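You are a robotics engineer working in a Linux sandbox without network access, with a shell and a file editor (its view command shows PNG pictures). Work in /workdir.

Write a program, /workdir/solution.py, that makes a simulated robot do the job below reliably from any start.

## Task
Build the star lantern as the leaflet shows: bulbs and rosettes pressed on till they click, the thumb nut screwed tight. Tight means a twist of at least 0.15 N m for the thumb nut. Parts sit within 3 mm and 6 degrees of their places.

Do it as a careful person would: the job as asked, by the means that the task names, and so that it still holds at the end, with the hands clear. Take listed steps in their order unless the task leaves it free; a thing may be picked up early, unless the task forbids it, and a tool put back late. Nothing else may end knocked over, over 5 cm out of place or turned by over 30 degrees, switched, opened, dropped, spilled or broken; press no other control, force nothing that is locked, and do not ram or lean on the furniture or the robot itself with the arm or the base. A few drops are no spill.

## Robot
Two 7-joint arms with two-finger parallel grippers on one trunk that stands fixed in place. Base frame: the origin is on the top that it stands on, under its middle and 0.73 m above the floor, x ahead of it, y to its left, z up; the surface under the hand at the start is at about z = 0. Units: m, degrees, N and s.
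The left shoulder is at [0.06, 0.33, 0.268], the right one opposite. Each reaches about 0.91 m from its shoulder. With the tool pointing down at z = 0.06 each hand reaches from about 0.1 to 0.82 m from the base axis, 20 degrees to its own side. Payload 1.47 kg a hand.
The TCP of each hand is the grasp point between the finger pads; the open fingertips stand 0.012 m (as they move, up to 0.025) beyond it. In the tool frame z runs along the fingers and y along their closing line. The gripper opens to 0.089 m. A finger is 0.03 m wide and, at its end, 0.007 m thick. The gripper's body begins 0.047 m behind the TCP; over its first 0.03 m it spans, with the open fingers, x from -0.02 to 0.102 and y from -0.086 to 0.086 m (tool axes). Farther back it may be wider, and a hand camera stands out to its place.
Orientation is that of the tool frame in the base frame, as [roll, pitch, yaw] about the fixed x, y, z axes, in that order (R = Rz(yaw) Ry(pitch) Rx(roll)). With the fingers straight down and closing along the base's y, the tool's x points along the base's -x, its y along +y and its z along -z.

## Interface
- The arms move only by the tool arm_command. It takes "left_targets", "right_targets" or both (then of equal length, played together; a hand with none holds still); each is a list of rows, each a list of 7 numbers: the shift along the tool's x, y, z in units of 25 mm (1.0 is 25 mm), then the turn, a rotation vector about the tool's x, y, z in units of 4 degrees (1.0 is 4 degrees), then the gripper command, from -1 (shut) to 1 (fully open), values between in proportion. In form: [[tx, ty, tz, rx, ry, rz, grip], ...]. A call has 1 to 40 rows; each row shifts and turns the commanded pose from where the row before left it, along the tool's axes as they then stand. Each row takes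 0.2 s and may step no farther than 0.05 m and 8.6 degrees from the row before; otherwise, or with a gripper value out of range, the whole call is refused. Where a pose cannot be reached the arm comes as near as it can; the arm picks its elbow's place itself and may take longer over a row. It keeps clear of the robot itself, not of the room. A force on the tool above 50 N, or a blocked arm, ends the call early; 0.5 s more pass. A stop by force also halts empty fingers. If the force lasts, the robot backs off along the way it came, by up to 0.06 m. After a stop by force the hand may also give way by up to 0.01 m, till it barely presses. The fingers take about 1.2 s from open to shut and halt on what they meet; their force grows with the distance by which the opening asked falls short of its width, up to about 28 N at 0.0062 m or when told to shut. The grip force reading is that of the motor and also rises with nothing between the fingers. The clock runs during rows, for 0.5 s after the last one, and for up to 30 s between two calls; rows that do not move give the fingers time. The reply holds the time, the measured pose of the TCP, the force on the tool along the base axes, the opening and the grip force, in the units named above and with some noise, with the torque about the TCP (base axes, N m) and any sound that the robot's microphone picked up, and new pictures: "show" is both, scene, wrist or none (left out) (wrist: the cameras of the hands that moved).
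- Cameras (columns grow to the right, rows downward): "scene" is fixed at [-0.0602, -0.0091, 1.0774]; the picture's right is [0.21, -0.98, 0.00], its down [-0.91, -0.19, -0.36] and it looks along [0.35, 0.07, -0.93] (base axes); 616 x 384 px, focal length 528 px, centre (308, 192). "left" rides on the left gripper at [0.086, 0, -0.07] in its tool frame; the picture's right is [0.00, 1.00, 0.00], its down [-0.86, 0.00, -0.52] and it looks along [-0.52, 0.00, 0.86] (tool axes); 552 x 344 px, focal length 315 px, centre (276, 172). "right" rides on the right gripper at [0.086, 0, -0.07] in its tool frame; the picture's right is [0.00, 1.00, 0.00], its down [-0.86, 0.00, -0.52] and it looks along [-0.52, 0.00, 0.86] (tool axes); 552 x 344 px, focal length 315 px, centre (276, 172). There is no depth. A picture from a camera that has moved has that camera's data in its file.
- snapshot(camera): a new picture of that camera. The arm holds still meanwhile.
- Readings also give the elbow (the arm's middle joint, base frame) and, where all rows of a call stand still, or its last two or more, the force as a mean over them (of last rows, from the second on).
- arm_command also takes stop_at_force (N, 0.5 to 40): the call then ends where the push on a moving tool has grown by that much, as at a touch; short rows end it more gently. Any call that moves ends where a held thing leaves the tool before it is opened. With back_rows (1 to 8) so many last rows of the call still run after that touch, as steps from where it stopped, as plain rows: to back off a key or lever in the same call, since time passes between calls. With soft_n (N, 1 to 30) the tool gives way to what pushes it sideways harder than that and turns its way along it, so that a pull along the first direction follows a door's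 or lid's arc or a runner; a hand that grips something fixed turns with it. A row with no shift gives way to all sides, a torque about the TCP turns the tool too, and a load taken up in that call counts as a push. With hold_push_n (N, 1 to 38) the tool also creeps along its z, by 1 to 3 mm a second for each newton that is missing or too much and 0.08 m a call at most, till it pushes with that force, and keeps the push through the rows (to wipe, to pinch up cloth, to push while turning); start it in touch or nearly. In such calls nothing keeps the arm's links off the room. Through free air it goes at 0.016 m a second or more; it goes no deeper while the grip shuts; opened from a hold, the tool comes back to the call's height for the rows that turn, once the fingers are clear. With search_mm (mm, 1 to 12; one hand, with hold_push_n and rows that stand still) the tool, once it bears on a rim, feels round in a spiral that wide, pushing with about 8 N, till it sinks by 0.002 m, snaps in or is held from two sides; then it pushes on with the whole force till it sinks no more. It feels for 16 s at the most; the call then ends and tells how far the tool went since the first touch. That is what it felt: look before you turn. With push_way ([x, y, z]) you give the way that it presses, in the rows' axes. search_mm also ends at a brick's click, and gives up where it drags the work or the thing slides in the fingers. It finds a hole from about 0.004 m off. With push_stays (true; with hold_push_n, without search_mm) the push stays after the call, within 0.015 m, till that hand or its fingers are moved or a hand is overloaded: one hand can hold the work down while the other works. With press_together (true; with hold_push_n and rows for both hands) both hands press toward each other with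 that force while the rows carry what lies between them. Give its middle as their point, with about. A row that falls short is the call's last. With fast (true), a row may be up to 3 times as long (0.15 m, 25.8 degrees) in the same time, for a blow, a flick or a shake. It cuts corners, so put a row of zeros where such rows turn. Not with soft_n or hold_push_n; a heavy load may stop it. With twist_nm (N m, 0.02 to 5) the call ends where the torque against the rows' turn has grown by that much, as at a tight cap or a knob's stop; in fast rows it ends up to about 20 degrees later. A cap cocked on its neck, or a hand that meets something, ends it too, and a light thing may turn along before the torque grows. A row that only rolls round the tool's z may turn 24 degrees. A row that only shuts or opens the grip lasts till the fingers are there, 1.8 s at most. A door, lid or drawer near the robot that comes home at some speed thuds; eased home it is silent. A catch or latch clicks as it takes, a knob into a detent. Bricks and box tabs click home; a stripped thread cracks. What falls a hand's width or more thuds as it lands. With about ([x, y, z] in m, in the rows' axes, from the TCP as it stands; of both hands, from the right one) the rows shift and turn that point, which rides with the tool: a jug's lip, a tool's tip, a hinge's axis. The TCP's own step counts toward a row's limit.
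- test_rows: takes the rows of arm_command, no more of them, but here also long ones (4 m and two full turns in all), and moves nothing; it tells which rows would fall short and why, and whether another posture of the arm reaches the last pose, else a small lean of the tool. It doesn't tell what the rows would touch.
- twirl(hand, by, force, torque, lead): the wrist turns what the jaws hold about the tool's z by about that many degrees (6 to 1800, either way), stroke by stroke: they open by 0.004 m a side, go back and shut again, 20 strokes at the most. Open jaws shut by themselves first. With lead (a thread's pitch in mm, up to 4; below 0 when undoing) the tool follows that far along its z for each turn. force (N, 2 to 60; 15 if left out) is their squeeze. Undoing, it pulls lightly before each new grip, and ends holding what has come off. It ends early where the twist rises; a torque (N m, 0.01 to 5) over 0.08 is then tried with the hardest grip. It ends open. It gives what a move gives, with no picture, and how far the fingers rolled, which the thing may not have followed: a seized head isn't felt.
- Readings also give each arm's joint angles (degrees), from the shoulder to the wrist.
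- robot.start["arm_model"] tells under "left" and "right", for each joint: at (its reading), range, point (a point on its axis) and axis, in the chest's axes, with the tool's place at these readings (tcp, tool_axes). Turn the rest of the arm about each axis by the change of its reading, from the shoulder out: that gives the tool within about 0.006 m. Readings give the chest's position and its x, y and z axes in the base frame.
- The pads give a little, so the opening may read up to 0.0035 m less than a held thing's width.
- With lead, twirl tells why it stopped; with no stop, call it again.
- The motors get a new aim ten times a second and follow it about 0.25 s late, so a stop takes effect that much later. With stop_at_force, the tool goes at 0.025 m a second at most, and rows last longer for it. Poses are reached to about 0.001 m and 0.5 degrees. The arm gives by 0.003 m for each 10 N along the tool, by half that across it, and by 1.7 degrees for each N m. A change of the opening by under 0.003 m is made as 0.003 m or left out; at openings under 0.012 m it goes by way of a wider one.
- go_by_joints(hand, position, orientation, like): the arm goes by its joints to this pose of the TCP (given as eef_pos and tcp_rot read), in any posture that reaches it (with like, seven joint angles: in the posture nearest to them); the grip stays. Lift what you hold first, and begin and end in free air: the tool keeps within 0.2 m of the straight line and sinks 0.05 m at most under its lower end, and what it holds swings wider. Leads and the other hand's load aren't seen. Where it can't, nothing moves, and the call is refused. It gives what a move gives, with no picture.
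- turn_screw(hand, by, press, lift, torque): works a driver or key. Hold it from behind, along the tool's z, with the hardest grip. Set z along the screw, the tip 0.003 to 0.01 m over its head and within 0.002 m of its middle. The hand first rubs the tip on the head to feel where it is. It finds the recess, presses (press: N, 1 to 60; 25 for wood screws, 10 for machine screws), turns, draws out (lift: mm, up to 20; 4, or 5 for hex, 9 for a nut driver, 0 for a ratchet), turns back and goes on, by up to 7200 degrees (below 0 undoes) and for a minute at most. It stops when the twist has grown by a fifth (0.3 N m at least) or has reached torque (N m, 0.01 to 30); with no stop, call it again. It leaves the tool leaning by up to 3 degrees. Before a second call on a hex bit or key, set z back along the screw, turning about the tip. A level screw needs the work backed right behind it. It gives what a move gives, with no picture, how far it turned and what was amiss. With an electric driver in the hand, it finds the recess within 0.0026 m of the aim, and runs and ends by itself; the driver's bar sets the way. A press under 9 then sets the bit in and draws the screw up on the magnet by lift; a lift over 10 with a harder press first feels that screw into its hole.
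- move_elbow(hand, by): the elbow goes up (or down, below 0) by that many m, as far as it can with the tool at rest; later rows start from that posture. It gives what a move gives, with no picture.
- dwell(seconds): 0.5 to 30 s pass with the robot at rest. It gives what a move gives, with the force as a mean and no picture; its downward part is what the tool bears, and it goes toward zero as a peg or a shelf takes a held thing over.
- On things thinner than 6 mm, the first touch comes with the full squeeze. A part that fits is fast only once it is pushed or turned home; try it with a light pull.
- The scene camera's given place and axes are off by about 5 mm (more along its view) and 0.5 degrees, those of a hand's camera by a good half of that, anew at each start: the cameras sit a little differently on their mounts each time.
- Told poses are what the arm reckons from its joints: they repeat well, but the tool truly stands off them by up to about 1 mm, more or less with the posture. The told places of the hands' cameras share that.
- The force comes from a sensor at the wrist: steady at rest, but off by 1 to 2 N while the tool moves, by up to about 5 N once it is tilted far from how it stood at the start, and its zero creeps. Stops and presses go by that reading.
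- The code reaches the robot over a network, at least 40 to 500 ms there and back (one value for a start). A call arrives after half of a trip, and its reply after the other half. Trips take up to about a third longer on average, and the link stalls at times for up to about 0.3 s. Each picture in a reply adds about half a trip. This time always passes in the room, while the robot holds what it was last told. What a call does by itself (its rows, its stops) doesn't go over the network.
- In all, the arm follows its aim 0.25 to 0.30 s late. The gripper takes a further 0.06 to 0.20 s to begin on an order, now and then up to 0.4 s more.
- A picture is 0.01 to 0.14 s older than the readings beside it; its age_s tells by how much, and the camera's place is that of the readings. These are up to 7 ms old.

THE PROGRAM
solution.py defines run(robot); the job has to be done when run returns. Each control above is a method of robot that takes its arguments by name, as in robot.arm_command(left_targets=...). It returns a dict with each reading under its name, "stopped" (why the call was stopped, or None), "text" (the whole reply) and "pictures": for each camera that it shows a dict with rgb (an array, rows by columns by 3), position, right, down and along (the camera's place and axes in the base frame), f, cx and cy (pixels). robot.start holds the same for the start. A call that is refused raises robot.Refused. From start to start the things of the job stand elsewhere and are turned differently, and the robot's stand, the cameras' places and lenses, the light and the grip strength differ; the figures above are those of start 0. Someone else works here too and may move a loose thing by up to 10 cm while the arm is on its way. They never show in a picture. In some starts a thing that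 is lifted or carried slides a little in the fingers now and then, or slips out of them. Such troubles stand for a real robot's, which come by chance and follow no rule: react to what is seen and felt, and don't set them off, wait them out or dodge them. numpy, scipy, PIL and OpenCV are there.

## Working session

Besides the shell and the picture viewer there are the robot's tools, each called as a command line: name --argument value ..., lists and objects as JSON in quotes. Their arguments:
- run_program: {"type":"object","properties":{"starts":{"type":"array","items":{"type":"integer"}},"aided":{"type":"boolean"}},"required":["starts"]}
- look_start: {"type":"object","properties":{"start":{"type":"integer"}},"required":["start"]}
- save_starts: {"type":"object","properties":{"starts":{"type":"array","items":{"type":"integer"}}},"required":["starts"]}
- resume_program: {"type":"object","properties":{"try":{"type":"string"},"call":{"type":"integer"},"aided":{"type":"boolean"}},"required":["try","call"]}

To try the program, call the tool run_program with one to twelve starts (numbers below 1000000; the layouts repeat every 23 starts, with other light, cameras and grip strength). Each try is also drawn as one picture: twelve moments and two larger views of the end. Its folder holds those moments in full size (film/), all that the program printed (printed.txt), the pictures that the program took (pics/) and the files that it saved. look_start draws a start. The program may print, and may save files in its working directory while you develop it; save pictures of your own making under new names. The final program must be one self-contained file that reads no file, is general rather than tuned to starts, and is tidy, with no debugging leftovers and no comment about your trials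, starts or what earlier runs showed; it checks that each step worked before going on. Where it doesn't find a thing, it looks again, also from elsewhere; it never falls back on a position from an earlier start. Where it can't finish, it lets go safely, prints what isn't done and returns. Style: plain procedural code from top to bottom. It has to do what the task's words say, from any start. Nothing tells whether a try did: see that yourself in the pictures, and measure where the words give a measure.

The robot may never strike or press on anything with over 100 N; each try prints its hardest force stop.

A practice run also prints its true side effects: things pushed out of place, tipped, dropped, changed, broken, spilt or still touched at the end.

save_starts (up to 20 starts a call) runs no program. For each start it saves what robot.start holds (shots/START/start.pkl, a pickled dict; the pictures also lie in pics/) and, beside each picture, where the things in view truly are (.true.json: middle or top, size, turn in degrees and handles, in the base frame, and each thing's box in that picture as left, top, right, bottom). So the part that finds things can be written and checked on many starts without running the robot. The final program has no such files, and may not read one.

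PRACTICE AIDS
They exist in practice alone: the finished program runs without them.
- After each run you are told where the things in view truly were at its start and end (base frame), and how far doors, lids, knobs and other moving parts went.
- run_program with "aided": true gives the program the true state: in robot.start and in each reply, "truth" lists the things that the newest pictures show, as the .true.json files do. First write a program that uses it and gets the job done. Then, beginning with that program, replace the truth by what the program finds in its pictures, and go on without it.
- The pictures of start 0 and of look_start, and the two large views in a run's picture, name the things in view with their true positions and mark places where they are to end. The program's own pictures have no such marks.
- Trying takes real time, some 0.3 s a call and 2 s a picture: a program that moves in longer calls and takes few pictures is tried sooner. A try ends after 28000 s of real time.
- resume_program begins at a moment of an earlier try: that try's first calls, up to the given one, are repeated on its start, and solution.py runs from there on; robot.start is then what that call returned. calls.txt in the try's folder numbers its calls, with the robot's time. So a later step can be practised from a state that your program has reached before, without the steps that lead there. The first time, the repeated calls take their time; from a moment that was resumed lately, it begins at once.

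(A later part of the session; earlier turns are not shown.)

run_program --starts '[1,7,12,15,16,17,18,19,20,21,22,6]'

```text
start 1: the program ran to its end; ended at 1320 s after 811 calls; force stops 0; side effects: none; picture: runs/023_start1/film.png
truly, at the start (base frame, m): lantern frame middle [0.272, 0.054, 0.029], turned 176.0 degrees; star point middle [0.285, -0.182, 0.019], turned -167.0 degrees; star point middle [0.267, -0.282, 0.019], turned 18.0 degrees; star point middle [0.384, -0.414, 0.019], turned 16.0 degrees; star point middle [0.394, -0.173, 0.019], turned 82.0 degrees; star point middle [0.559, -0.329, 0.019], turned -152.0 degrees; centre disc middle [0.227, -0.408, 0.006], turned -76.0 degrees; plug-in bulb middle [0.235, 0.303, 0.007], turned 176.0 degrees; rosette middle [0.306, 0.299, 0.009], turned 98.0 degrees; plug-in bulb middle [0.338, 0.357, 0.007], turned 131.0 degrees; rosette middle [0.09, 0.23, 0.009], turned 75.0 degrees; plug-in bulb middle [0.419, 0.3, 0.007], turned 76.0 degrees; rosette middle [0.448, 0.173, 0.009], turned 41.0 degrees; plug-in bulb middle [0.478, 0.413, 0.007], turned 174.0 degrees; rosette middle [0.59, 0.286, 0.009], turned 123.0 degrees; rosette middle [0.485, 0.347, 0.009], turned 44.0 degrees
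truly, at the end (base frame, m): lantern frame middle [0.269, 0.051, 0.029], turned 174.0 degrees; star point middle [0.264, 0.0, 0.025], turned -97.0 degrees; star point middle [0.325, 0.035, 0.025], turned -25.0 degrees; star point middle [0.24, 0.113, 0.025], turned 119.0 degrees; star point middle [0.31, 0.104, 0.025], turned 48.0 degrees; star point middle [0.212, 0.048, 0.025], turned -169.0 degrees; centre disc middle [0.269, 0.06, 0.039], turned -47.0 degrees; rosette middle [0.356, 0.078, 0.015], turned 80.0 degrees; rosette middle [0.28, 0.148, 0.015], turned 8.0 degrees; rosette middle [0.314, -0.016, 0.015], turned -34.0 degrees; rosette middle [0.19, 0.096, 0.015], turned -36.0 degrees; rosette middle [0.211, -0.005, 0.015], turned 47.0 degrees; thumb nut middle [0.27, 0.06, 0.057], turned 163.0 degrees; lower pole middle [0.347, 0.546, 0.042], turned -90.0 degrees; collar middle [0.257, 0.546, 0.007], turned -90.0 degrees; slotted hub middle [0.267, 0.451, 0.011], turned -90.0 degrees
The lantern is built.
filled 17 cpu 70

start 7: the program ran to its end; ended at 1565 s after 847 calls; force stops 0; side effects: none; picture: runs/023_start7/film.png
truly, at the start (base frame, m): lantern frame middle [0.31, -0.084, 0.029], turned 168.0 degrees; star point middle [0.478, -0.37, 0.019], turned -4.0 degrees; star point middle [0.449, -0.283, 0.019], turned -164.0 degrees; star point middle [0.2, -0.435, 0.019], turned -35.0 degrees; star point middle [0.218, -0.304, 0.019], turned 104.0 degrees; star point middle [0.045, -0.131, 0.019], turned 134.0 degrees; centre disc middle [0.328, -0.387, 0.006], turned 163.0 degrees; plug-in bulb middle [0.475, 0.325, 0.007], turned 16.0 degrees; plug-in bulb middle [0.292, 0.129, 0.007], turned 133.0 degrees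; rosette middle [0.393, 0.245, 0.009], turned -179.0 degrees; plug-in bulb middle [0.521, 0.286, 0.007], turned -15.0 degrees; rosette middle [0.109, 0.209, 0.009], turned -37.0 degrees; plug-in bulb middle [0.348, 0.358, 0.007], turned -153.0 degrees; rosette middle [0.315, 0.244, 0.009], turned -95.0 degrees; thumb nut middle [0.558, -0.302, 0.012], turned -51.0 degrees; lantern leaflet middle [0.565, 0.016, 0.133], turned -88.0 degrees
truly, at the end (base frame, m): lantern frame middle [0.309, -0.086, 0.029], turned 169.0 degrees; star point middle [0.478, -0.37, 0.019], turned -4.0 degrees; star point middle [0.449, -0.283, 0.019], turned -164.0 degrees; star point middle [0.2, -0.435, 0.019], turned -35.0 degrees; star point middle [0.218, -0.304, 0.019], turned 104.0 degrees; star point middle [0.045, -0.131, 0.019], turned 134.0 degrees; centre disc middle [0.328, -0.387, 0.006], turned 163.0 degrees; plug-in bulb middle [0.263, -0.083, 0.02], turned 157.0 degrees; rosette middle [0.147, 0.104, 0.009], turned -109.0 degrees; plug-in bulb middle [0.353, -0.1, 0.02], turned 123.0 degrees; rosette middle [0.224, 0.322, 0.009], turned -149.0 degrees; plug-in bulb middle [0.29, -0.033, 0.02], turned -103.0 degrees; rosette middle [0.393, 0.245, 0.009], turned -179.0 degrees; plug-in bulb middle [0.346, -0.044, 0.02], turned -124.0 degrees; rosette middle [0.109, 0.209, 0.009], turned -37.0 degrees; plug-in bulb middle [0.301, -0.124, 0.021], turned 63.0 degrees
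Not finished: a bulb is not to be found or not to be reached. Not mounted: bulb (2), star point (5), rosette (5), centre disc (1), thumb nut (1).
filled 3 cpu 89

start 12: the program ran to its end; ended at 1051 s after 580 calls; force stops 0; side effects: none; picture: runs/023_start12/film.png
truly, at the start (base frame, m): lantern frame middle [0.36, 0.073, 0.029], turned -94.0 degrees; star point middle [0.151, -0.167, 0.019], turned -86.0 degrees; star point middle [0.124, 0.093, 0.019], turned -3.0 degrees; star point middle [0.287, -0.276, 0.019], turned -154.0 degrees; star point middle [0.333, -0.136, 0.019], turned 1.0 degrees; star point middle [0.422, -0.278, 0.019], turned 67.0 degrees; centre disc middle [0.161, -0.36, 0.006], turned 145.0 degrees; plug-in bulb middle [0.568, 0.4, 0.007], turned 9.0 degrees; rosette middle [0.381, 0.405, 0.009], turned 95.0 degrees; plug-in bulb middle [0.312, 0.399, 0.007], turned 42.0 degrees; rosette middle [0.411, 0.297, 0.009], turned -135.0 degrees; plug-in bulb middle [0.19, 0.162, 0.007], turned -6.0 degrees; rosette middle [0.236, 0.302, 0.009], turned -155.0 degrees; plug-in bulb middle [0.107, 0.183, 0.007], turned -17.0 degrees; rosette middle [0.39, 0.229, 0.009], turned -178.0 degrees; plug-in bulb middle [0.291, 0.258, 0.007], turned -111.0 degrees
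truly, at the end (base frame, m): lantern frame middle [0.359, 0.072, 0.029], turned -94.0 degrees; star point middle [0.151, -0.167, 0.019], turned -86.0 degrees; star point middle [0.124, 0.093, 0.019], turned -3.0 degrees; star point middle [0.287, -0.276, 0.019], turned -154.0 degrees; star point middle [0.333, -0.136, 0.019], turned 1.0 degrees; star point middle [0.422, -0.278, 0.019], turned 67.0 degrees; centre disc middle [0.161, -0.36, 0.006], turned 145.0 degrees; plug-in bulb middle [0.31, 0.046, 0.021], turned 130.0 degrees; rosette middle [0.381, 0.405, 0.009], turned 95.0 degrees; plug-in bulb middle [0.368, 0.117, 0.02], turned -151.0 degrees; rosette middle [0.411, 0.297, 0.009], turned -135.0 degrees; plug-in bulb middle [0.362, 0.026, 0.02], turned 118.0 degrees; rosette middle [0.236, 0.302, 0.009], turned -155.0 degrees; plug-in bulb middle [0.313, 0.103, 0.02], turned 126.0 degrees; rosette middle [0.39, 0.229, 0.009], turned -178.0 degrees; plug-in bulb middle [0.398, 0.069, 0.02], turned 139.0 degrees
Not finished: a bulb is not to be found or not to be reached. Not mounted: bulb (2), star point (5), rosette (5), centre disc (1), thumb nut (1).
filled 3 cpu 58

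start 15: the program ran to its end; ended at 876 s after 624 calls; force stops 1, the hardest at 59 N; side effects: none; picture: runs/023_start15/film.png
truly, at the start (base frame, m): lantern frame middle [0.388, 0.003, 0.029], turned -97.0 degrees; star point middle [0.337, -0.406, 0.019], turned -88.0 degrees; star point middle [0.522, -0.33, 0.019], turned 31.0 degrees; star point middle [0.238, -0.3, 0.019], turned -159.0 degrees; star point middle [0.355, -0.185, 0.019], turned 18.0 degrees; star point middle [0.227, -0.168, 0.019], turned -78.0 degrees; centre disc middle [0.107, -0.222, 0.006], turned -171.0 degrees; plug-in bulb middle [0.28, 0.193, 0.007], turned 137.0 degrees; rosette middle [0.354, 0.166, 0.009], turned 171.0 degrees; plug-in bulb middle [0.483, 0.32, 0.007], turned -92.0 degrees; rosette middle [0.431, 0.232, 0.009], turned -10.0 degrees; plug-in bulb middle [0.295, 0.238, 0.007], turned 61.0 degrees; rosette middle [0.143, 0.245, 0.009], turned -160.0 degrees; plug-in bulb middle [0.515, 0.27, 0.007], turned -100.0 degrees; rosette middle [0.532, 0.348, 0.009], turned -1.0 degrees; plug-in bulb middle [0.195, 0.348, 0.007], turned 115.0 degrees
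truly, at the end (base frame, m): lantern frame middle [0.394, 0.008, 0.029], turned -98.0 degrees; star point middle [0.337, -0.406, 0.019], turned -88.0 degrees; star point middle [0.522, -0.33, 0.019], turned 31.0 degrees; star point middle [0.238, -0.3, 0.019], turned -159.0 degrees; star point middle [0.355, -0.185, 0.019], turned 18.0 degrees; star point middle [0.227, -0.168, 0.019], turned -78.0 degrees; centre disc middle [0.107, -0.222, 0.006], turned -171.0 degrees; plug-in bulb middle [0.35, 0.042, 0.02], turned -17.0 degrees; rosette middle [0.354, 0.166, 0.009], turned 171.0 degrees; plug-in bulb middle [0.343, -0.014, 0.02], turned -8.0 degrees; rosette middle [0.431, 0.232, 0.009], turned -10.0 degrees; plug-in bulb middle [0.406, 0.052, 0.021], turned -85.0 degrees; rosette middle [0.143, 0.245, 0.009], turned -160.0 degrees; plug-in bulb middle [0.433, 0.003, 0.021], turned 31.0 degrees; rosette middle [0.532, 0.348, 0.009], turned -1.0 degrees; plug-in bulb middle [0.394, -0.038, 0.02], turned 10.0 degrees
Not finished: a bulb is not to be found or not to be reached. Not mounted: bulb (2), star point (5), rosette (5), centre disc (1), thumb nut (1).
filled 3 cpu 61

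start 16: the program ran to its end; ended at 1232 s after 872 calls; force stops 0; side effects: none; picture: runs/023_start16/film.png
truly, at the start (base frame, m): lantern frame middle [0.386, 0.025, 0.029], turned -85.0 degrees; star point middle [0.199, -0.161, 0.019], turned -157.0 degrees; star point middle [0.412, -0.294, 0.019], turned -73.0 degrees; star point middle [0.675, -0.266, 0.019], turned 9.0 degrees; star point middle [0.371, -0.172, 0.019], turned -155.0 degrees; centre disc middle [0.45, -0.403, 0.006], turned -110.0 degrees; plug-in bulb middle [0.413, 0.194, 0.007], turned 138.0 degrees; rosette middle [0.305, 0.359, 0.009], turned -141.0 degrees; plug-in bulb middle [0.349, 0.418, 0.007], turned -171.0 degrees; rosette middle [0.15, 0.275, 0.009], turned 35.0 degrees; plug-in bulb middle [0.151, -0.044, 0.007], turned 100.0 degrees; rosette middle [0.21, 0.172, 0.009], turned 97.0 degrees; plug-in bulb middle [0.48, 0.207, 0.007], turned 28.0 degrees; rosette middle [0.405, 0.311, 0.009], turned 76.0 degrees; plug-in bulb middle [0.324, 0.173, 0.007], turned 148.0 degrees; rosette middle [0.516, 0.382, 0.009], turned 111.0 degrees
truly, at the end (base frame, m): lantern frame middle [0.385, 0.024, 0.029], turned -85.0 degrees; star point middle [0.199, -0.161, 0.019], turned -157.0 degrees; star point middle [0.412, -0.294, 0.019], turned -73.0 degrees; star point middle [0.675, -0.266, 0.019], turned 9.0 degrees; star point middle [0.371, -0.172, 0.019], turned -155.0 degrees; star point middle [0.179, -0.314, 0.019], turned -175.0 degrees; centre disc middle [0.45, -0.403, 0.006], turned -110.0 degrees; plug-in bulb middle [0.386, 0.07, 0.021], turned -58.0 degrees; rosette middle [0.305, 0.359, 0.009], turned -141.0 degrees; plug-in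 bulb middle [0.335, 0.048, 0.02], turned 3.0 degrees; rosette middle [0.15, 0.275, 0.009], turned 35.0 degrees; plug-in bulb middle [0.34, -0.008, 0.021], turned -112.0 degrees; rosette middle [0.21, 0.172, 0.009], turned 97.0 degrees; plug-in bulb middle [0.395, -0.021, 0.02], turned 83.0 degrees; rosette middle [0.405, 0.311, 0.009], turned 76.0 degrees; plug-in bulb middle [0.424, 0.028, 0.02], turned -23.0 degrees
Not finished: a bulb is not to be found or not to be reached. Not mounted: bulb (2), star point (5), rosette (5), centre disc (1), thumb nut (1).
filled 3 cpu 93

start 17: the program ran to its end; ended at 373 s after 239 calls; force stops 0; side effects: none; picture: runs/023_start17/film.png
truly, at the start (base frame, m): lantern frame middle [0.362, 0.028, 0.029], turned -89.0 degrees; star point middle [0.169, 0.041, 0.019], turned -72.0 degrees; star point middle [0.405, -0.168, 0.019], turned -132.0 degrees; star point middle [0.29, -0.267, 0.019], turned 23.0 degrees; star point middle [0.183, -0.226, 0.019], turned -75.0 degrees; star point middle [0.283, -0.393, 0.019], turned 19.0 degrees; centre disc middle [0.53, -0.34, 0.006], turned -98.0 degrees; plug-in bulb middle [0.392, 0.226, 0.007], turned 24.0 degrees; rosette middle [0.349, 0.378, 0.009], turned -166.0 degrees; rosette middle [0.053, 0.201, 0.009], turned 133.0 degrees; plug-in bulb middle [0.187, 0.124, 0.007], turned -11.0 degrees; rosette middle [0.395, 0.292, 0.009], turned 8.0 degrees; plug-in bulb middle [0.552, 0.347, 0.007], turned 41.0 degrees; rosette middle [0.418, 0.378, 0.009], turned -161.0 degrees; plug-in bulb middle [0.178, 0.231, 0.007], turned -29.0 degrees; rosette middle [0.289, 0.26, 0.009], turned -30.0 degrees
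truly, at the end (base frame, m): lantern frame middle [0.362, 0.028, 0.029], turned -89.0 degrees; star point middle [0.169, 0.041, 0.019], turned -72.0 degrees; star point middle [0.405, -0.168, 0.019], turned -132.0 degrees; star point middle [0.29, -0.267, 0.019], turned 23.0 degrees; star point middle [0.183, -0.226, 0.019], turned -75.0 degrees; star point middle [0.283, -0.393, 0.019], turned 19.0 degrees; centre disc middle [0.53, -0.34, 0.006], turned -98.0 degrees; plug-in bulb middle [0.392, 0.226, 0.007], turned 24.0 degrees; rosette middle [0.349, 0.378, 0.009], turned -166.0 degrees; plug-in bulb middle [0.124, 0.262, 0.007], turned 73.0 degrees; rosette middle [0.053, 0.201, 0.009], turned 133.0 degrees; plug-in bulb middle [0.401, 0.028, 0.021], turned -24.0 degrees; rosette middle [0.395, 0.292, 0.009], turned 8.0 degrees; plug-in bulb middle [0.534, 0.367, 0.007], turned -47.0 degrees; rosette middle [0.418, 0.378, 0.009], turned -161.0 degrees; plug-in bulb middle [0.178, 0.231, 0.007], turned -29.0 degrees
Not finished: there is no room to set down a bulb. Not mounted: bulb (5), star point (5), rosette (5), centre disc (1), thumb nut (1).
filled 0 cpu 41

start 18: the program ran to its end; ended at 776 s after 523 calls; force stops 1, the hardest at 50 N; side effects: none; picture: runs/023_start18/film.png
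truly, at the start (base frame, m): lantern frame middle [0.369, -0.054, 0.029], turned -94.0 degrees; star point middle [0.491, -0.403, 0.019], turned -158.0 degrees; star point middle [0.249, -0.288, 0.019], turned 91.0 degrees; star point middle [0.149, -0.219, 0.019], turned 52.0 degrees; star point middle [0.369, -0.269, 0.019], turned -23.0 degrees; star point middle [0.351, -0.442, 0.019], turned -176.0 degrees; centre disc middle [0.194, -0.385, 0.006], turned 20.0 degrees; plug-in bulb middle [0.066, 0.177, 0.007], turned -179.0 degrees; rosette middle [0.274, 0.314, 0.009], turned -171.0 degrees; plug-in bulb middle [0.316, 0.118, 0.007], turned -40.0 degrees; rosette middle [0.253, 0.172, 0.009], turned -56.0 degrees; plug-in bulb middle [0.364, 0.13, 0.007], turned -61.0 degrees; rosette middle [0.441, 0.107, 0.009], turned 20.0 degrees; plug-in bulb middle [0.357, 0.34, 0.007], turned -11.0 degrees; rosette middle [0.148, -0.032, 0.009], turned 173.0 degrees; rosette middle [0.397, 0.209, 0.009], turned -93.0 degrees
truly, at the end (base frame, m): lantern frame middle [0.379, -0.057, 0.029], turned -99.0 degrees; star point middle [0.491, -0.403, 0.019], turned -158.0 degrees; star point middle [0.249, -0.288, 0.019], turned 91.0 degrees; star point middle [0.149, -0.219, 0.019], turned 52.0 degrees; star point middle [0.369, -0.269, 0.019], turned -23.0 degrees; star point middle [0.351, -0.442, 0.019], turned -176.0 degrees; centre disc middle [0.194, -0.385, 0.006], turned 20.0 degrees; plug-in bulb middle [0.377, -0.103, 0.02], turned 111.0 degrees; rosette middle [0.274, 0.314, 0.009], turned -171.0 degrees; plug-in bulb middle [0.392, -0.013, 0.02], turned 92.0 degrees; rosette middle [0.253, 0.172, 0.009], turned -56.0 degrees; plug-in bulb middle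 [0.327, -0.077, 0.02], turned 47.0 degrees; rosette middle [0.441, 0.107, 0.009], turned 20.0 degrees; plug-in bulb middle [0.417, -0.063, 0.02], turned 59.0 degrees; rosette middle [0.148, -0.032, 0.009], turned 173.0 degrees; plug-in bulb middle [0.336, -0.021, 0.02], turned -47.0 degrees
Not finished: a bulb is not to be found or not to be reached. Not mounted: bulb (1), star point (5), rosette (5), centre disc (1), thumb nut (1).
filled 4 cpu 57

start 19: the program ran to its end; ended at 1107 s after 824 calls; force stops 0; side effects: none; picture: runs/023_start19/film.png
truly, at the start (base frame, m): lantern frame middle [0.349, -0.024, 0.029], turned -96.0 degrees; star point middle [0.227, -0.231, 0.019], turned -17.0 degrees; star point middle [0.441, -0.362, 0.019], turned 75.0 degrees; star point middle [0.292, -0.418, 0.019], turned 72.0 degrees; star point middle [0.365, -0.193, 0.019], turned 162.0 degrees; star point middle [0.152, -0.115, 0.019], turned -101.0 degrees; centre disc middle [-0.005, -0.236, 0.006], turned 143.0 degrees; plug-in bulb middle [0.333, 0.2, 0.007], turned -111.0 degrees; rosette middle [0.413, 0.347, 0.009], turned -94.0 degrees; plug-in bulb middle [0.396, 0.271, 0.007], turned -60.0 degrees; rosette middle [0.125, -0.011, 0.009], turned 43.0 degrees; plug-in bulb middle [0.287, 0.167, 0.007], turned -110.0 degrees; rosette middle [0.296, 0.345, 0.009], turned 61.0 degrees; plug-in bulb middle [0.347, 0.318, 0.007], turned 112.0 degrees; rosette middle [0.431, 0.131, 0.009], turned 66.0 degrees; plug-in bulb middle [0.166, 0.146, 0.007], turned -146.0 degrees
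truly, at the end (base frame, m): lantern frame middle [0.349, -0.024, 0.029], turned -96.0 degrees; star point middle [0.227, -0.231, 0.019], turned -17.0 degrees; star point middle [0.441, -0.362, 0.019], turned 75.0 degrees; star point middle [0.292, -0.418, 0.019], turned 72.0 degrees; star point middle [0.365, -0.193, 0.019], turned 162.0 degrees; star point middle [0.152, -0.115, 0.019], turned -101.0 degrees; centre disc middle [-0.005, -0.236, 0.006], turned 143.0 degrees; plug-in bulb middle [0.388, -0.027, 0.02], turned -8.0 degrees; rosette middle [0.413, 0.347, 0.009], turned -94.0 degrees; plug-in bulb middle [0.35, -0.07, 0.021], turned -118.0 degrees; rosette middle [0.125, -0.011, 0.009], turned 43.0 degrees; plug-in bulb middle [0.298, -0.047, 0.021], turned -150.0 degrees; rosette middle [0.296, 0.345, 0.009], turned 61.0 degrees; plug-in bulb middle [0.359, 0.021, 0.02], turned -108.0 degrees; rosette middle [0.431, 0.131, 0.009], turned 66.0 degrees; plug-in bulb middle [0.304, 0.009, 0.02], turned -22.0 degrees
Not finished: a bulb will not go on. Not mounted: bulb (2), star point (5), rosette (5), centre disc (1), thumb nut (1).
filled 3 cpu 94

start 20: the program ran to its end; ended at 1208 s after 729 calls; force stops 1, the hardest at 58 N; side effects: none; picture: runs/023_start20/film.png
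truly, at the start (base frame, m): lantern frame middle [0.361, 0.013, 0.029], turned -83.0 degrees; star point middle [0.165, -0.103, 0.019], turned 19.0 degrees; star point middle [0.391, -0.363, 0.019], turned -164.0 degrees; star point middle [0.24, -0.404, 0.019], turned -69.0 degrees; star point middle [0.32, -0.262, 0.019], turned -149.0 degrees; star point middle [0.043, -0.119, 0.019], turned -102.0 degrees; centre disc middle [0.626, -0.219, 0.006], turned -176.0 degrees; plug-in bulb middle [0.372, 0.335, 0.007], turned 163.0 degrees; rosette middle [0.119, 0.05, 0.009], turned -58.0 degrees; plug-in bulb middle [0.49, 0.36, 0.007], turned 52.0 degrees; rosette middle [0.283, 0.166, 0.009], turned -106.0 degrees; plug-in bulb middle [0.157, -0.026, 0.007], turned -38.0 degrees; rosette middle [0.343, 0.281, 0.009], turned 98.0 degrees; plug-in bulb middle [0.223, 0.358, 0.007], turned -169.0 degrees; rosette middle [0.149, 0.198, 0.009], turned -56.0 degrees; plug-in bulb middle [0.323, 0.351, 0.007], turned -125.0 degrees
truly, at the end (base frame, m): lantern frame middle [0.368, 0.012, 0.029], turned -87.0 degrees; star point middle [0.375, 0.07, 0.025], turned 75.0 degrees; star point middle [0.38, -0.045, 0.025], turned -69.0 degrees; star point middle [0.309, 0.044, 0.025], turned 147.0 degrees; star point middle [0.311, -0.026, 0.025], turned -141.0 degrees; star point middle [0.419, 0.014, 0.025], turned 2.0 degrees; centre disc middle [0.358, 0.012, 0.039], turned -150.0 degrees; rosette middle [0.328, 0.094, 0.015], turned -98.0 degrees; rosette middle [0.271, 0.008, 0.015], turned -103.0 degrees; rosette middle [0.335, -0.073, 0.015], turned -37.0 degrees; rosette middle [0.428, 0.066, 0.015], turned 12.0 degrees; rosette middle [0.432, -0.037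, 0.015], turned -175.0 degrees; thumb nut middle [0.359, 0.012, 0.057], turned 75.0 degrees; lower pole middle [0.266, 0.546, 0.042], turned -83.0 degrees; upper pole middle [0.355, 0.556, 0.063], turned -83.0 degrees; collar middle [0.177, 0.536, 0.007], turned -83.0 degrees
The lantern is built.
filled 17 cpu 62

start 21: the program ran to its end; ended at 719 s after 512 calls; force stops 0; side effects: none; picture: runs/023_start21/film.png
truly, at the start (base frame, m): lantern frame middle [0.376, -0.009, 0.029], turned -96.0 degrees; star point middle [0.128, 0.157, 0.019], turned -162.0 degrees; star point middle [0.138, 0.029, 0.019], turned -147.0 degrees; star point middle [0.345, -0.206, 0.019], turned -34.0 degrees; star point middle [0.342, -0.345, 0.019], turned -25.0 degrees; star point middle [0.112, -0.189, 0.019], turned -140.0 degrees; centre disc middle [0.474, -0.314, 0.006], turned -27.0 degrees; plug-in bulb middle [0.225, 0.206, 0.007], turned -93.0 degrees; rosette middle [0.3, 0.353, 0.009], turned -145.0 degrees; plug-in bulb middle [0.18, 0.313, 0.007], turned 82.0 degrees; rosette middle [0.307, 0.255, 0.009], turned -115.0 degrees; plug-in bulb middle [0.244, -0.226, 0.007], turned 65.0 degrees; rosette middle [0.425, 0.225, 0.009], turned 64.0 degrees; plug-in bulb middle [0.389, 0.161, 0.007], turned 119.0 degrees; rosette middle [0.295, 0.184, 0.009], turned -33.0 degrees; plug-in bulb middle [0.253, 0.256, 0.007], turned -9.0 degrees
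truly, at the end (base frame, m): lantern frame middle [0.371, 0.022, 0.029], turned -68.0 degrees; star point middle [0.128, 0.157, 0.019], turned -162.0 degrees; star point middle [0.138, 0.029, 0.019], turned -147.0 degrees; star point middle [0.345, -0.206, 0.019], turned -34.0 degrees; star point middle [0.342, -0.345, 0.019], turned -25.0 degrees; star point middle [0.112, -0.189, 0.019], turned -140.0 degrees; centre disc middle [0.474, -0.314, 0.006], turned -27.0 degrees; plug-in bulb middle [0.407, 0.037, 0.02], turned 42.0 degrees; rosette middle [0.3, 0.353, 0.009], turned -145.0 degrees; plug-in bulb middle [0.394, -0.018, 0.02], turned 126.0 degrees; rosette middle [0.307, 0.255, 0.009], turned -115.0 degrees; plug-in bulb middle [0.338, -0.023, 0.02], turned 28.0 degrees; rosette middle [0.425, 0.225, 0.009], turned 64.0 degrees; plug-in bulb middle [0.316, 0.03, 0.02], turned -151.0 degrees; rosette middle [0.295, 0.184, 0.009], turned -33.0 degrees; plug-in bulb middle [0.359, 0.066, 0.02], turned 172.0 degrees
Not finished: a bulb is not to be found or not to be reached. Not mounted: bulb (1), star point (5), rosette (5), centre disc (1), thumb nut (1).
filled 4 cpu 56

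start 22: the program ran to its end; ended at 825 s after 487 calls; force stops 0; side effects: none; picture: runs/023_start22/film.png
truly, at the start (base frame, m): lantern frame middle [0.369, 0.066, 0.029], turned -86.0 degrees; star point middle [0.244, -0.266, 0.019], turned -86.0 degrees; star point middle [0.229, -0.124, 0.019], turned -3.0 degrees; star point middle [0.247, -0.378, 0.019], turned -40.0 degrees; star point middle [0.595, -0.216, 0.019], turned -162.0 degrees; star point middle [0.456, -0.114, 0.019], turned -26.0 degrees; centre disc middle [0.346, -0.245, 0.006], turned -177.0 degrees; rosette middle [0.143, 0.07, 0.009], turned -131.0 degrees; rosette middle [0.414, 0.388, 0.009], turned -81.0 degrees; plug-in bulb middle [0.144, -0.021, 0.007], turned 126.0 degrees; rosette middle [0.282, 0.247, 0.009], turned 58.0 degrees; rosette middle [0.397, 0.311, 0.009], turned 17.0 degrees; plug-in bulb middle [0.154, 0.132, 0.007], turned 80.0 degrees; rosette middle [0.377, 0.245, 0.009], turned -100.0 degrees; thumb nut middle [0.467, -0.291, 0.012], turned -98.0 degrees; lantern leaflet middle [0.614, 0.074, 0.133], turned -87.0 degrees
truly, at the end (base frame, m): lantern frame middle [0.368, 0.065, 0.029], turned -86.0 degrees; star point middle [0.244, -0.266, 0.019], turned -86.0 degrees; star point middle [0.229, -0.124, 0.019], turned -3.0 degrees; star point middle [0.247, -0.378, 0.019], turned -40.0 degrees; star point middle [0.595, -0.216, 0.019], turned -162.0 degrees; star point middle [0.456, -0.114, 0.019], turned -26.0 degrees; centre disc middle [0.346, -0.245, 0.006], turned -177.0 degrees; plug-in bulb middle [0.407, 0.068, 0.02], turned 69.0 degrees; rosette middle [0.143, 0.07, 0.009], turned -131.0 degrees; plug-in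 bulb middle [0.318, 0.09, 0.02], turned -10.0 degrees; rosette middle [0.414, 0.388, 0.009], turned -81.0 degrees; plug-in bulb middle [0.377, 0.02, 0.021], turned -81.0 degrees; rosette middle [0.282, 0.247, 0.009], turned 58.0 degrees; plug-in bulb middle [0.322, 0.034, 0.02], turned 46.0 degrees; rosette middle [0.397, 0.311, 0.009], turned 17.0 degrees; plug-in bulb middle [0.37, 0.112, 0.021], turned -39.0 degrees
Not finished: a bulb is not to be found or not to be reached. Not mounted: bulb (2), star point (5), rosette (5), centre disc (1), thumb nut (1).
filled 3 cpu 53

start 6: the program ran to its end; ended at 1323 s after 820 calls; force stops 1, the hardest at 56 N; side effects: none; picture: runs/023_start6/film.png
truly, at the start (base frame, m): lantern frame middle [0.356, 0.003, 0.029], turned -91.0 degrees; star point middle [0.257, -0.187, 0.019], turned -178.0 degrees; star point middle [0.371, -0.451, 0.019], turned -12.0 degrees; star point middle [0.181, -0.387, 0.019], turned -143.0 degrees; star point middle [0.419, -0.219, 0.019], turned -124.0 degrees; star point middle [0.594, -0.292, 0.019], turned -75.0 degrees; centre disc middle [0.306, -0.286, 0.006], turned -91.0 degrees; plug-in bulb middle [0.211, 0.098, 0.007], turned -95.0 degrees; rosette middle [0.426, 0.155, 0.009], turned -109.0 degrees; rosette middle [0.196, 0.147, 0.009], turned 6.0 degrees; plug-in bulb middle [0.538, 0.292, 0.007], turned -11.0 degrees; rosette middle [0.409, 0.31, 0.009], turned 55.0 degrees; plug-in bulb middle [0.286, 0.18, 0.007], turned 92.0 degrees; rosette middle [0.57, 0.342, 0.009], turned -169.0 degrees; plug-in bulb middle [0.155, 0.082, 0.007], turned -7.0 degrees; rosette middle [0.3, 0.385, 0.009], turned -92.0 degrees
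truly, at the end (base frame, m): lantern frame middle [0.349, 0.015, 0.029], turned -98.0 degrees; star point middle [0.287, -0.012, 0.025], turned -152.0 degrees; star point middle [0.4, 0.007, 0.025], turned -8.0 degrees; star point middle [0.366, 0.069, 0.025], turned 64.0 degrees; star point middle [0.297, 0.058, 0.025], turned 136.0 degrees; star point middle [0.351, -0.043, 0.025], turned -80.0 degrees; centre disc middle [0.339, 0.016, 0.039], turned -122.0 degrees; rosette middle [0.302, -0.063, 0.015], turned -167.0 degrees; rosette middle [0.418, 0.057, 0.015], turned -28.0 degrees; rosette middle [0.403, -0.045, 0.015], turned 26.0 degrees; rosette middle [0.253, 0.028, 0.015], turned 124.0 degrees; rosette middle [0.325, 0.103, 0.015], turned -82.0 degrees; thumb nut middle [0.34, 0.016, 0.057], turned -97.0 degrees; upper pole middle [0.422, 0.541, 0.063], turned -91.0 degrees; hub cover middle [0.35, 0.448, 0.004], turned -91.0 degrees
The lantern is built.
filled 17 cpu 73
```

```bash
cd /workdir && ls && wc -l src/*.py && cat src/1_head.py
```

```text
arm0.pkl
arm1.pkl
build.sh
cal.pkl
dev.py
e1.py
ed.py
ex1.py
ex10.py
ex2.py
ex3.py
ex4.py
ex5.py
ex6.py
ex7.py
ex8.py
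ex9.py
exlib.py
kin.py
lg.sh
mont.py
old22
pics
resume.py
runs
shots
sm.sh
solution.py
src
start0
stats.py
t1.py
t10.py
t11.py
t12.py
t13.py
t14.py
t15.py
t16.py
t17.py
t18.py
t19.py
t2.py
t20.py
t21.py
t22.py
t23.py
t24.py
t25.py
t26.py
t27.py
t28.py
t29.py
t3.py
t30.py
t31.py
t32.py
t33.py
t34.py
t35.py
t4.py
t5.py
t6.py
t7.py
t8.py
t9.py
v
viz.py
  144 src/1_head.py
  324 src/2_arm.py
  412 src/3_vision.py
  647 src/4_job.py
   81 src/9_debug.py
 1608 total
"""Builds the star lantern: bulbs, star points, rosettes, centre disc and thumb nut, in that order.

Everything is found with the hand cameras, which are first calibrated on the lantern frame.
Lengths are in metres and angles in degrees. A thing's pose is (x, y, z, yaw, pitch, roll) of its foot.
"""
import cv2
import numpy as np
from scipy.optimize import least_squares, minimize
from scipy.spatial import ConvexHull
from scipy.spatial.transform import Rotation as Rot

# ---------------------------------------------------------------- what is known beforehand

SIDE = {'left': 1, 'right': -1}
OTHER = {'left': 'right', 'right': 'left'}
UP = np.array([0., 0, 1])
FULL_OPENING = 0.0888
CAMERA_AT = np.array([0.086, 0, -0.07])
FINGER_WIDTH = 0.03
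TRAVEL_HEIGHT = 0.14
TAKING_PLAY, LEAVING_PLAY = 0.011, 0.007  # how much wider than a part the jaws open

FRAME_RADIUS, PLATE_TOP, STUD_TOP = 0.115, 0.006, 0.058
LEAFLET_WIDTH, LEAFLET_DEPTH, LEAFLET_HEIGHT, LEAFLET_LEAN = 0.42, 0.193, 0.265, 0.153
SOCKET_LENGTH, BULB_LENGTH, FIN_LENGTH = 0.009, 0.018, 0.024
THREAD_PITCH = 0.0013
TWIST_AIMED_AT, TWIST_ACCEPTED = 0.28, 0.2  # N m, both well over the 0.15 that counts as tight

# For each kind of part, in the leaflet's order:
#   profile  (radius, height) pairs of a round part       width   what the jaws close on
#   hold     the fingertips' height over its foot         seat    (radius, bearing, height) on the frame
#   entry    how far over its seat it may first touch     engaged how near its seat it comes once it has found it
#   body     the height up to which it has its colour     clicks  whether it has to be pressed home
KINDS = {
    'bulb': dict(
        count=5, colour='green', clicks=True, width=0.014, hold=0.003, seat=(0.048, 0, 0.011), entry=0.006, engaged=0.0038,
        body=SOCKET_LENGTH, profile=[(0.007, 0), (0.007, SOCKET_LENGTH), (0.0066, 0.0132), (0.0051, 0.0157), (0.0025, 0.0178)]),
    'star point': dict(
        count=5, colour='red', clicks=False, width=0.012, hold=0.028, seat=(0.052, 0, 0.006), entry=0.027, engaged=0.0022,
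        body=0.0266, corners=[(-0.038, 0.0095), (-0.0146, 0.0263), (0.0542, 0.0001)], top=0.039),
    'rosette': dict(
        count=5, colour='green', clicks=True, width=0.036, hold=0.003, seat=(0.088, 36, 0.006), entry=0.008, engaged=0.004,
        body=0.012, profile=[(0.0182, 0), (0.019, 0.0111), (0.004, 0.012), (0.004, 0.017)]),
    'centre disc': dict(
        count=1, colour='gold', clicks=False, width=0.054, hold=0.003, seat=(0, 0, 0.0335), entry=0.025, engaged=0.0028,
        body=0.012, profile=[(0.027, 0), (0.027, 0.0107), (0.025, 0.012)]),
    'thumb nut': dict(
        count=1, colour='gold', clicks=False, width=0.026, hold=0.006, seat=(0, 0, 0.0455), entry=0.013, engaged=0.01,
        body=0.023, profile=[(0.0136, 0), (0.0134, 0.018), (0.004, 0.023)]),
}

# ---------------------------------------------------------------- what is learnt while working

LINK = {}    # the robot, its newest readings and the sounds heard
ARM = {}     # for each hand: its kinematics, commanded pose, opening and camera correction
SCENE = {}   # the frame, the leaflet, the loose parts, other things, and the seats that are filled


# ---------------------------------------------------------------- geometry

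def wrap(angle):
    return (np.asarray(angle) + 180) % 360 - 180


def bearing(vector):
    return np.degrees(np.arctan2(vector[..., 1], vector[..., 0]))


def toward(angle):
    """Level unit vectors with these bearings."""
    angle = np.radians(angle)
    return np.stack([np.cos(angle), np.sin(angle), 0 * angle], -1)


def apart(a, b):
    return np.linalg.norm(np.subtract(a[:2], b[:2]))


def turned(yaw, pitch=0, roll=0):
    return Rot.from_euler('ZYX', [yaw, pitch, roll], degrees=True).as_matrix()


def pointing(heading, tilt=0):
    """Tool axes with the camera on the side of `heading` and the fingers swung that way by `tilt` from straight down."""
    return turned(heading, -tilt, 180)


def placed(pose, points):
    return np.asarray(points) @ turned(*pose[3:]).T + pose[:3]


def shape(kind):
    """Points whose convex hull is the part's body."""
    spec = KINDS[kind]
    if 'corners' in spec:
        return np.array([(x, s * y, z) for x, y in spec['corners'] for s in (1, -1) for z in (0, spec['body'])])
    return np.vstack([r * toward(np.arange(0, 360, 10)) + z * UP for r, z in spec['profile']])


def pieces(kind):
    """Points whose hulls are the part's coloured body and what stands on that: glass, fin or bead."""
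    spec, points = KINDS[kind], shape(kind)
    if 'corners' in spec:
        return points, np.array([(x * FIN_LENGTH / 2, y * spec['width'] / 2, z)
                                 for x in (1, -1) for y in (1, -1) for z in (spec['body'], spec['top'])])
    return points[points[:, 2] <= spec['body']], points[points[:, 2] >= spec['body']]


def lying(pose):
    return abs(pose[4]) > 45


def seat_pose(kind, number, frame=None):
    radius, angle, height = KINDS[kind]['seat']
    angle += 72 * number
    frame = SCENE['frame'] if frame is None else frame
    return np.array([*placed(frame, radius * toward(angle) + height * UP), frame[3] + angle, 0, 0])


def frame_outline():
    """Points along the edges of the frame's top face, with their outward normals."""
    rim, inner, pad = toward(np.arange(8, 65, 2)), toward(np.r_[7:28:2, 45:66:2]), toward(np.r_[91:182:10, -109:-18:10])
    points = [FRAME_RADIUS * rim, 0.104 * inner, 0.088 * toward(36) + 0.016 * pad]
    normals = [rim, -inner, pad]
    for side in (1, -1):
        corner = 0.0483 * toward(36 * side)
        flank = np.array([0.114, 0, 0]) - corner
        points += [np.linspace(0.058, 0.070, 5)[:, None] * toward(36) + side * 0.006 * toward(126),
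                   corner + np.linspace(0.2, 0.75, 14)[:, None] * flank]
        normals += [[side * toward(126)] * 5, [toward(bearing(flank) + 90 * side)] * 14]
    fifths = [turned(72 * k).T for k in range(5)]
    return (np.vstack([np.vstack(points) @ f for f in fifths]) + PLATE_TOP * UP,
            np.vstack([np.vstack(normals) @ f for f in fifths]))


def ground(points):
    """The height of the table or of the bare frame under these points."""
    local = (points - SCENE['frame'][:3]) @ turned(SCENE['frame'][3])
    radius, angle = np.linalg.norm(local[..., :2], axis=-1), np.abs(wrap(5 * bearing(local))) / 5
    x, y, _ = np.moveaxis(radius[..., None] * toward(angle), -1, 0)
    u, v, _ = np.moveaxis(radius[..., None] * toward(36 - angle), -1, 0)
    to_peg, flank = np.hypot(u - 0.088, v), x + y / 0.379
    plate = (radius < FRAME_RADIUS) & ((radius > 0.104) | (to_peg < 0.016) | (v < 0.006) | (flank < 0.114))
    return np.select([np.hypot(x - 0.048, y) < 0.004, to_peg < 0.004, (flank < 0.096) & (v > 0.004), plate], [0.017, 0.014, 0.011, PLATE_TOP])
```

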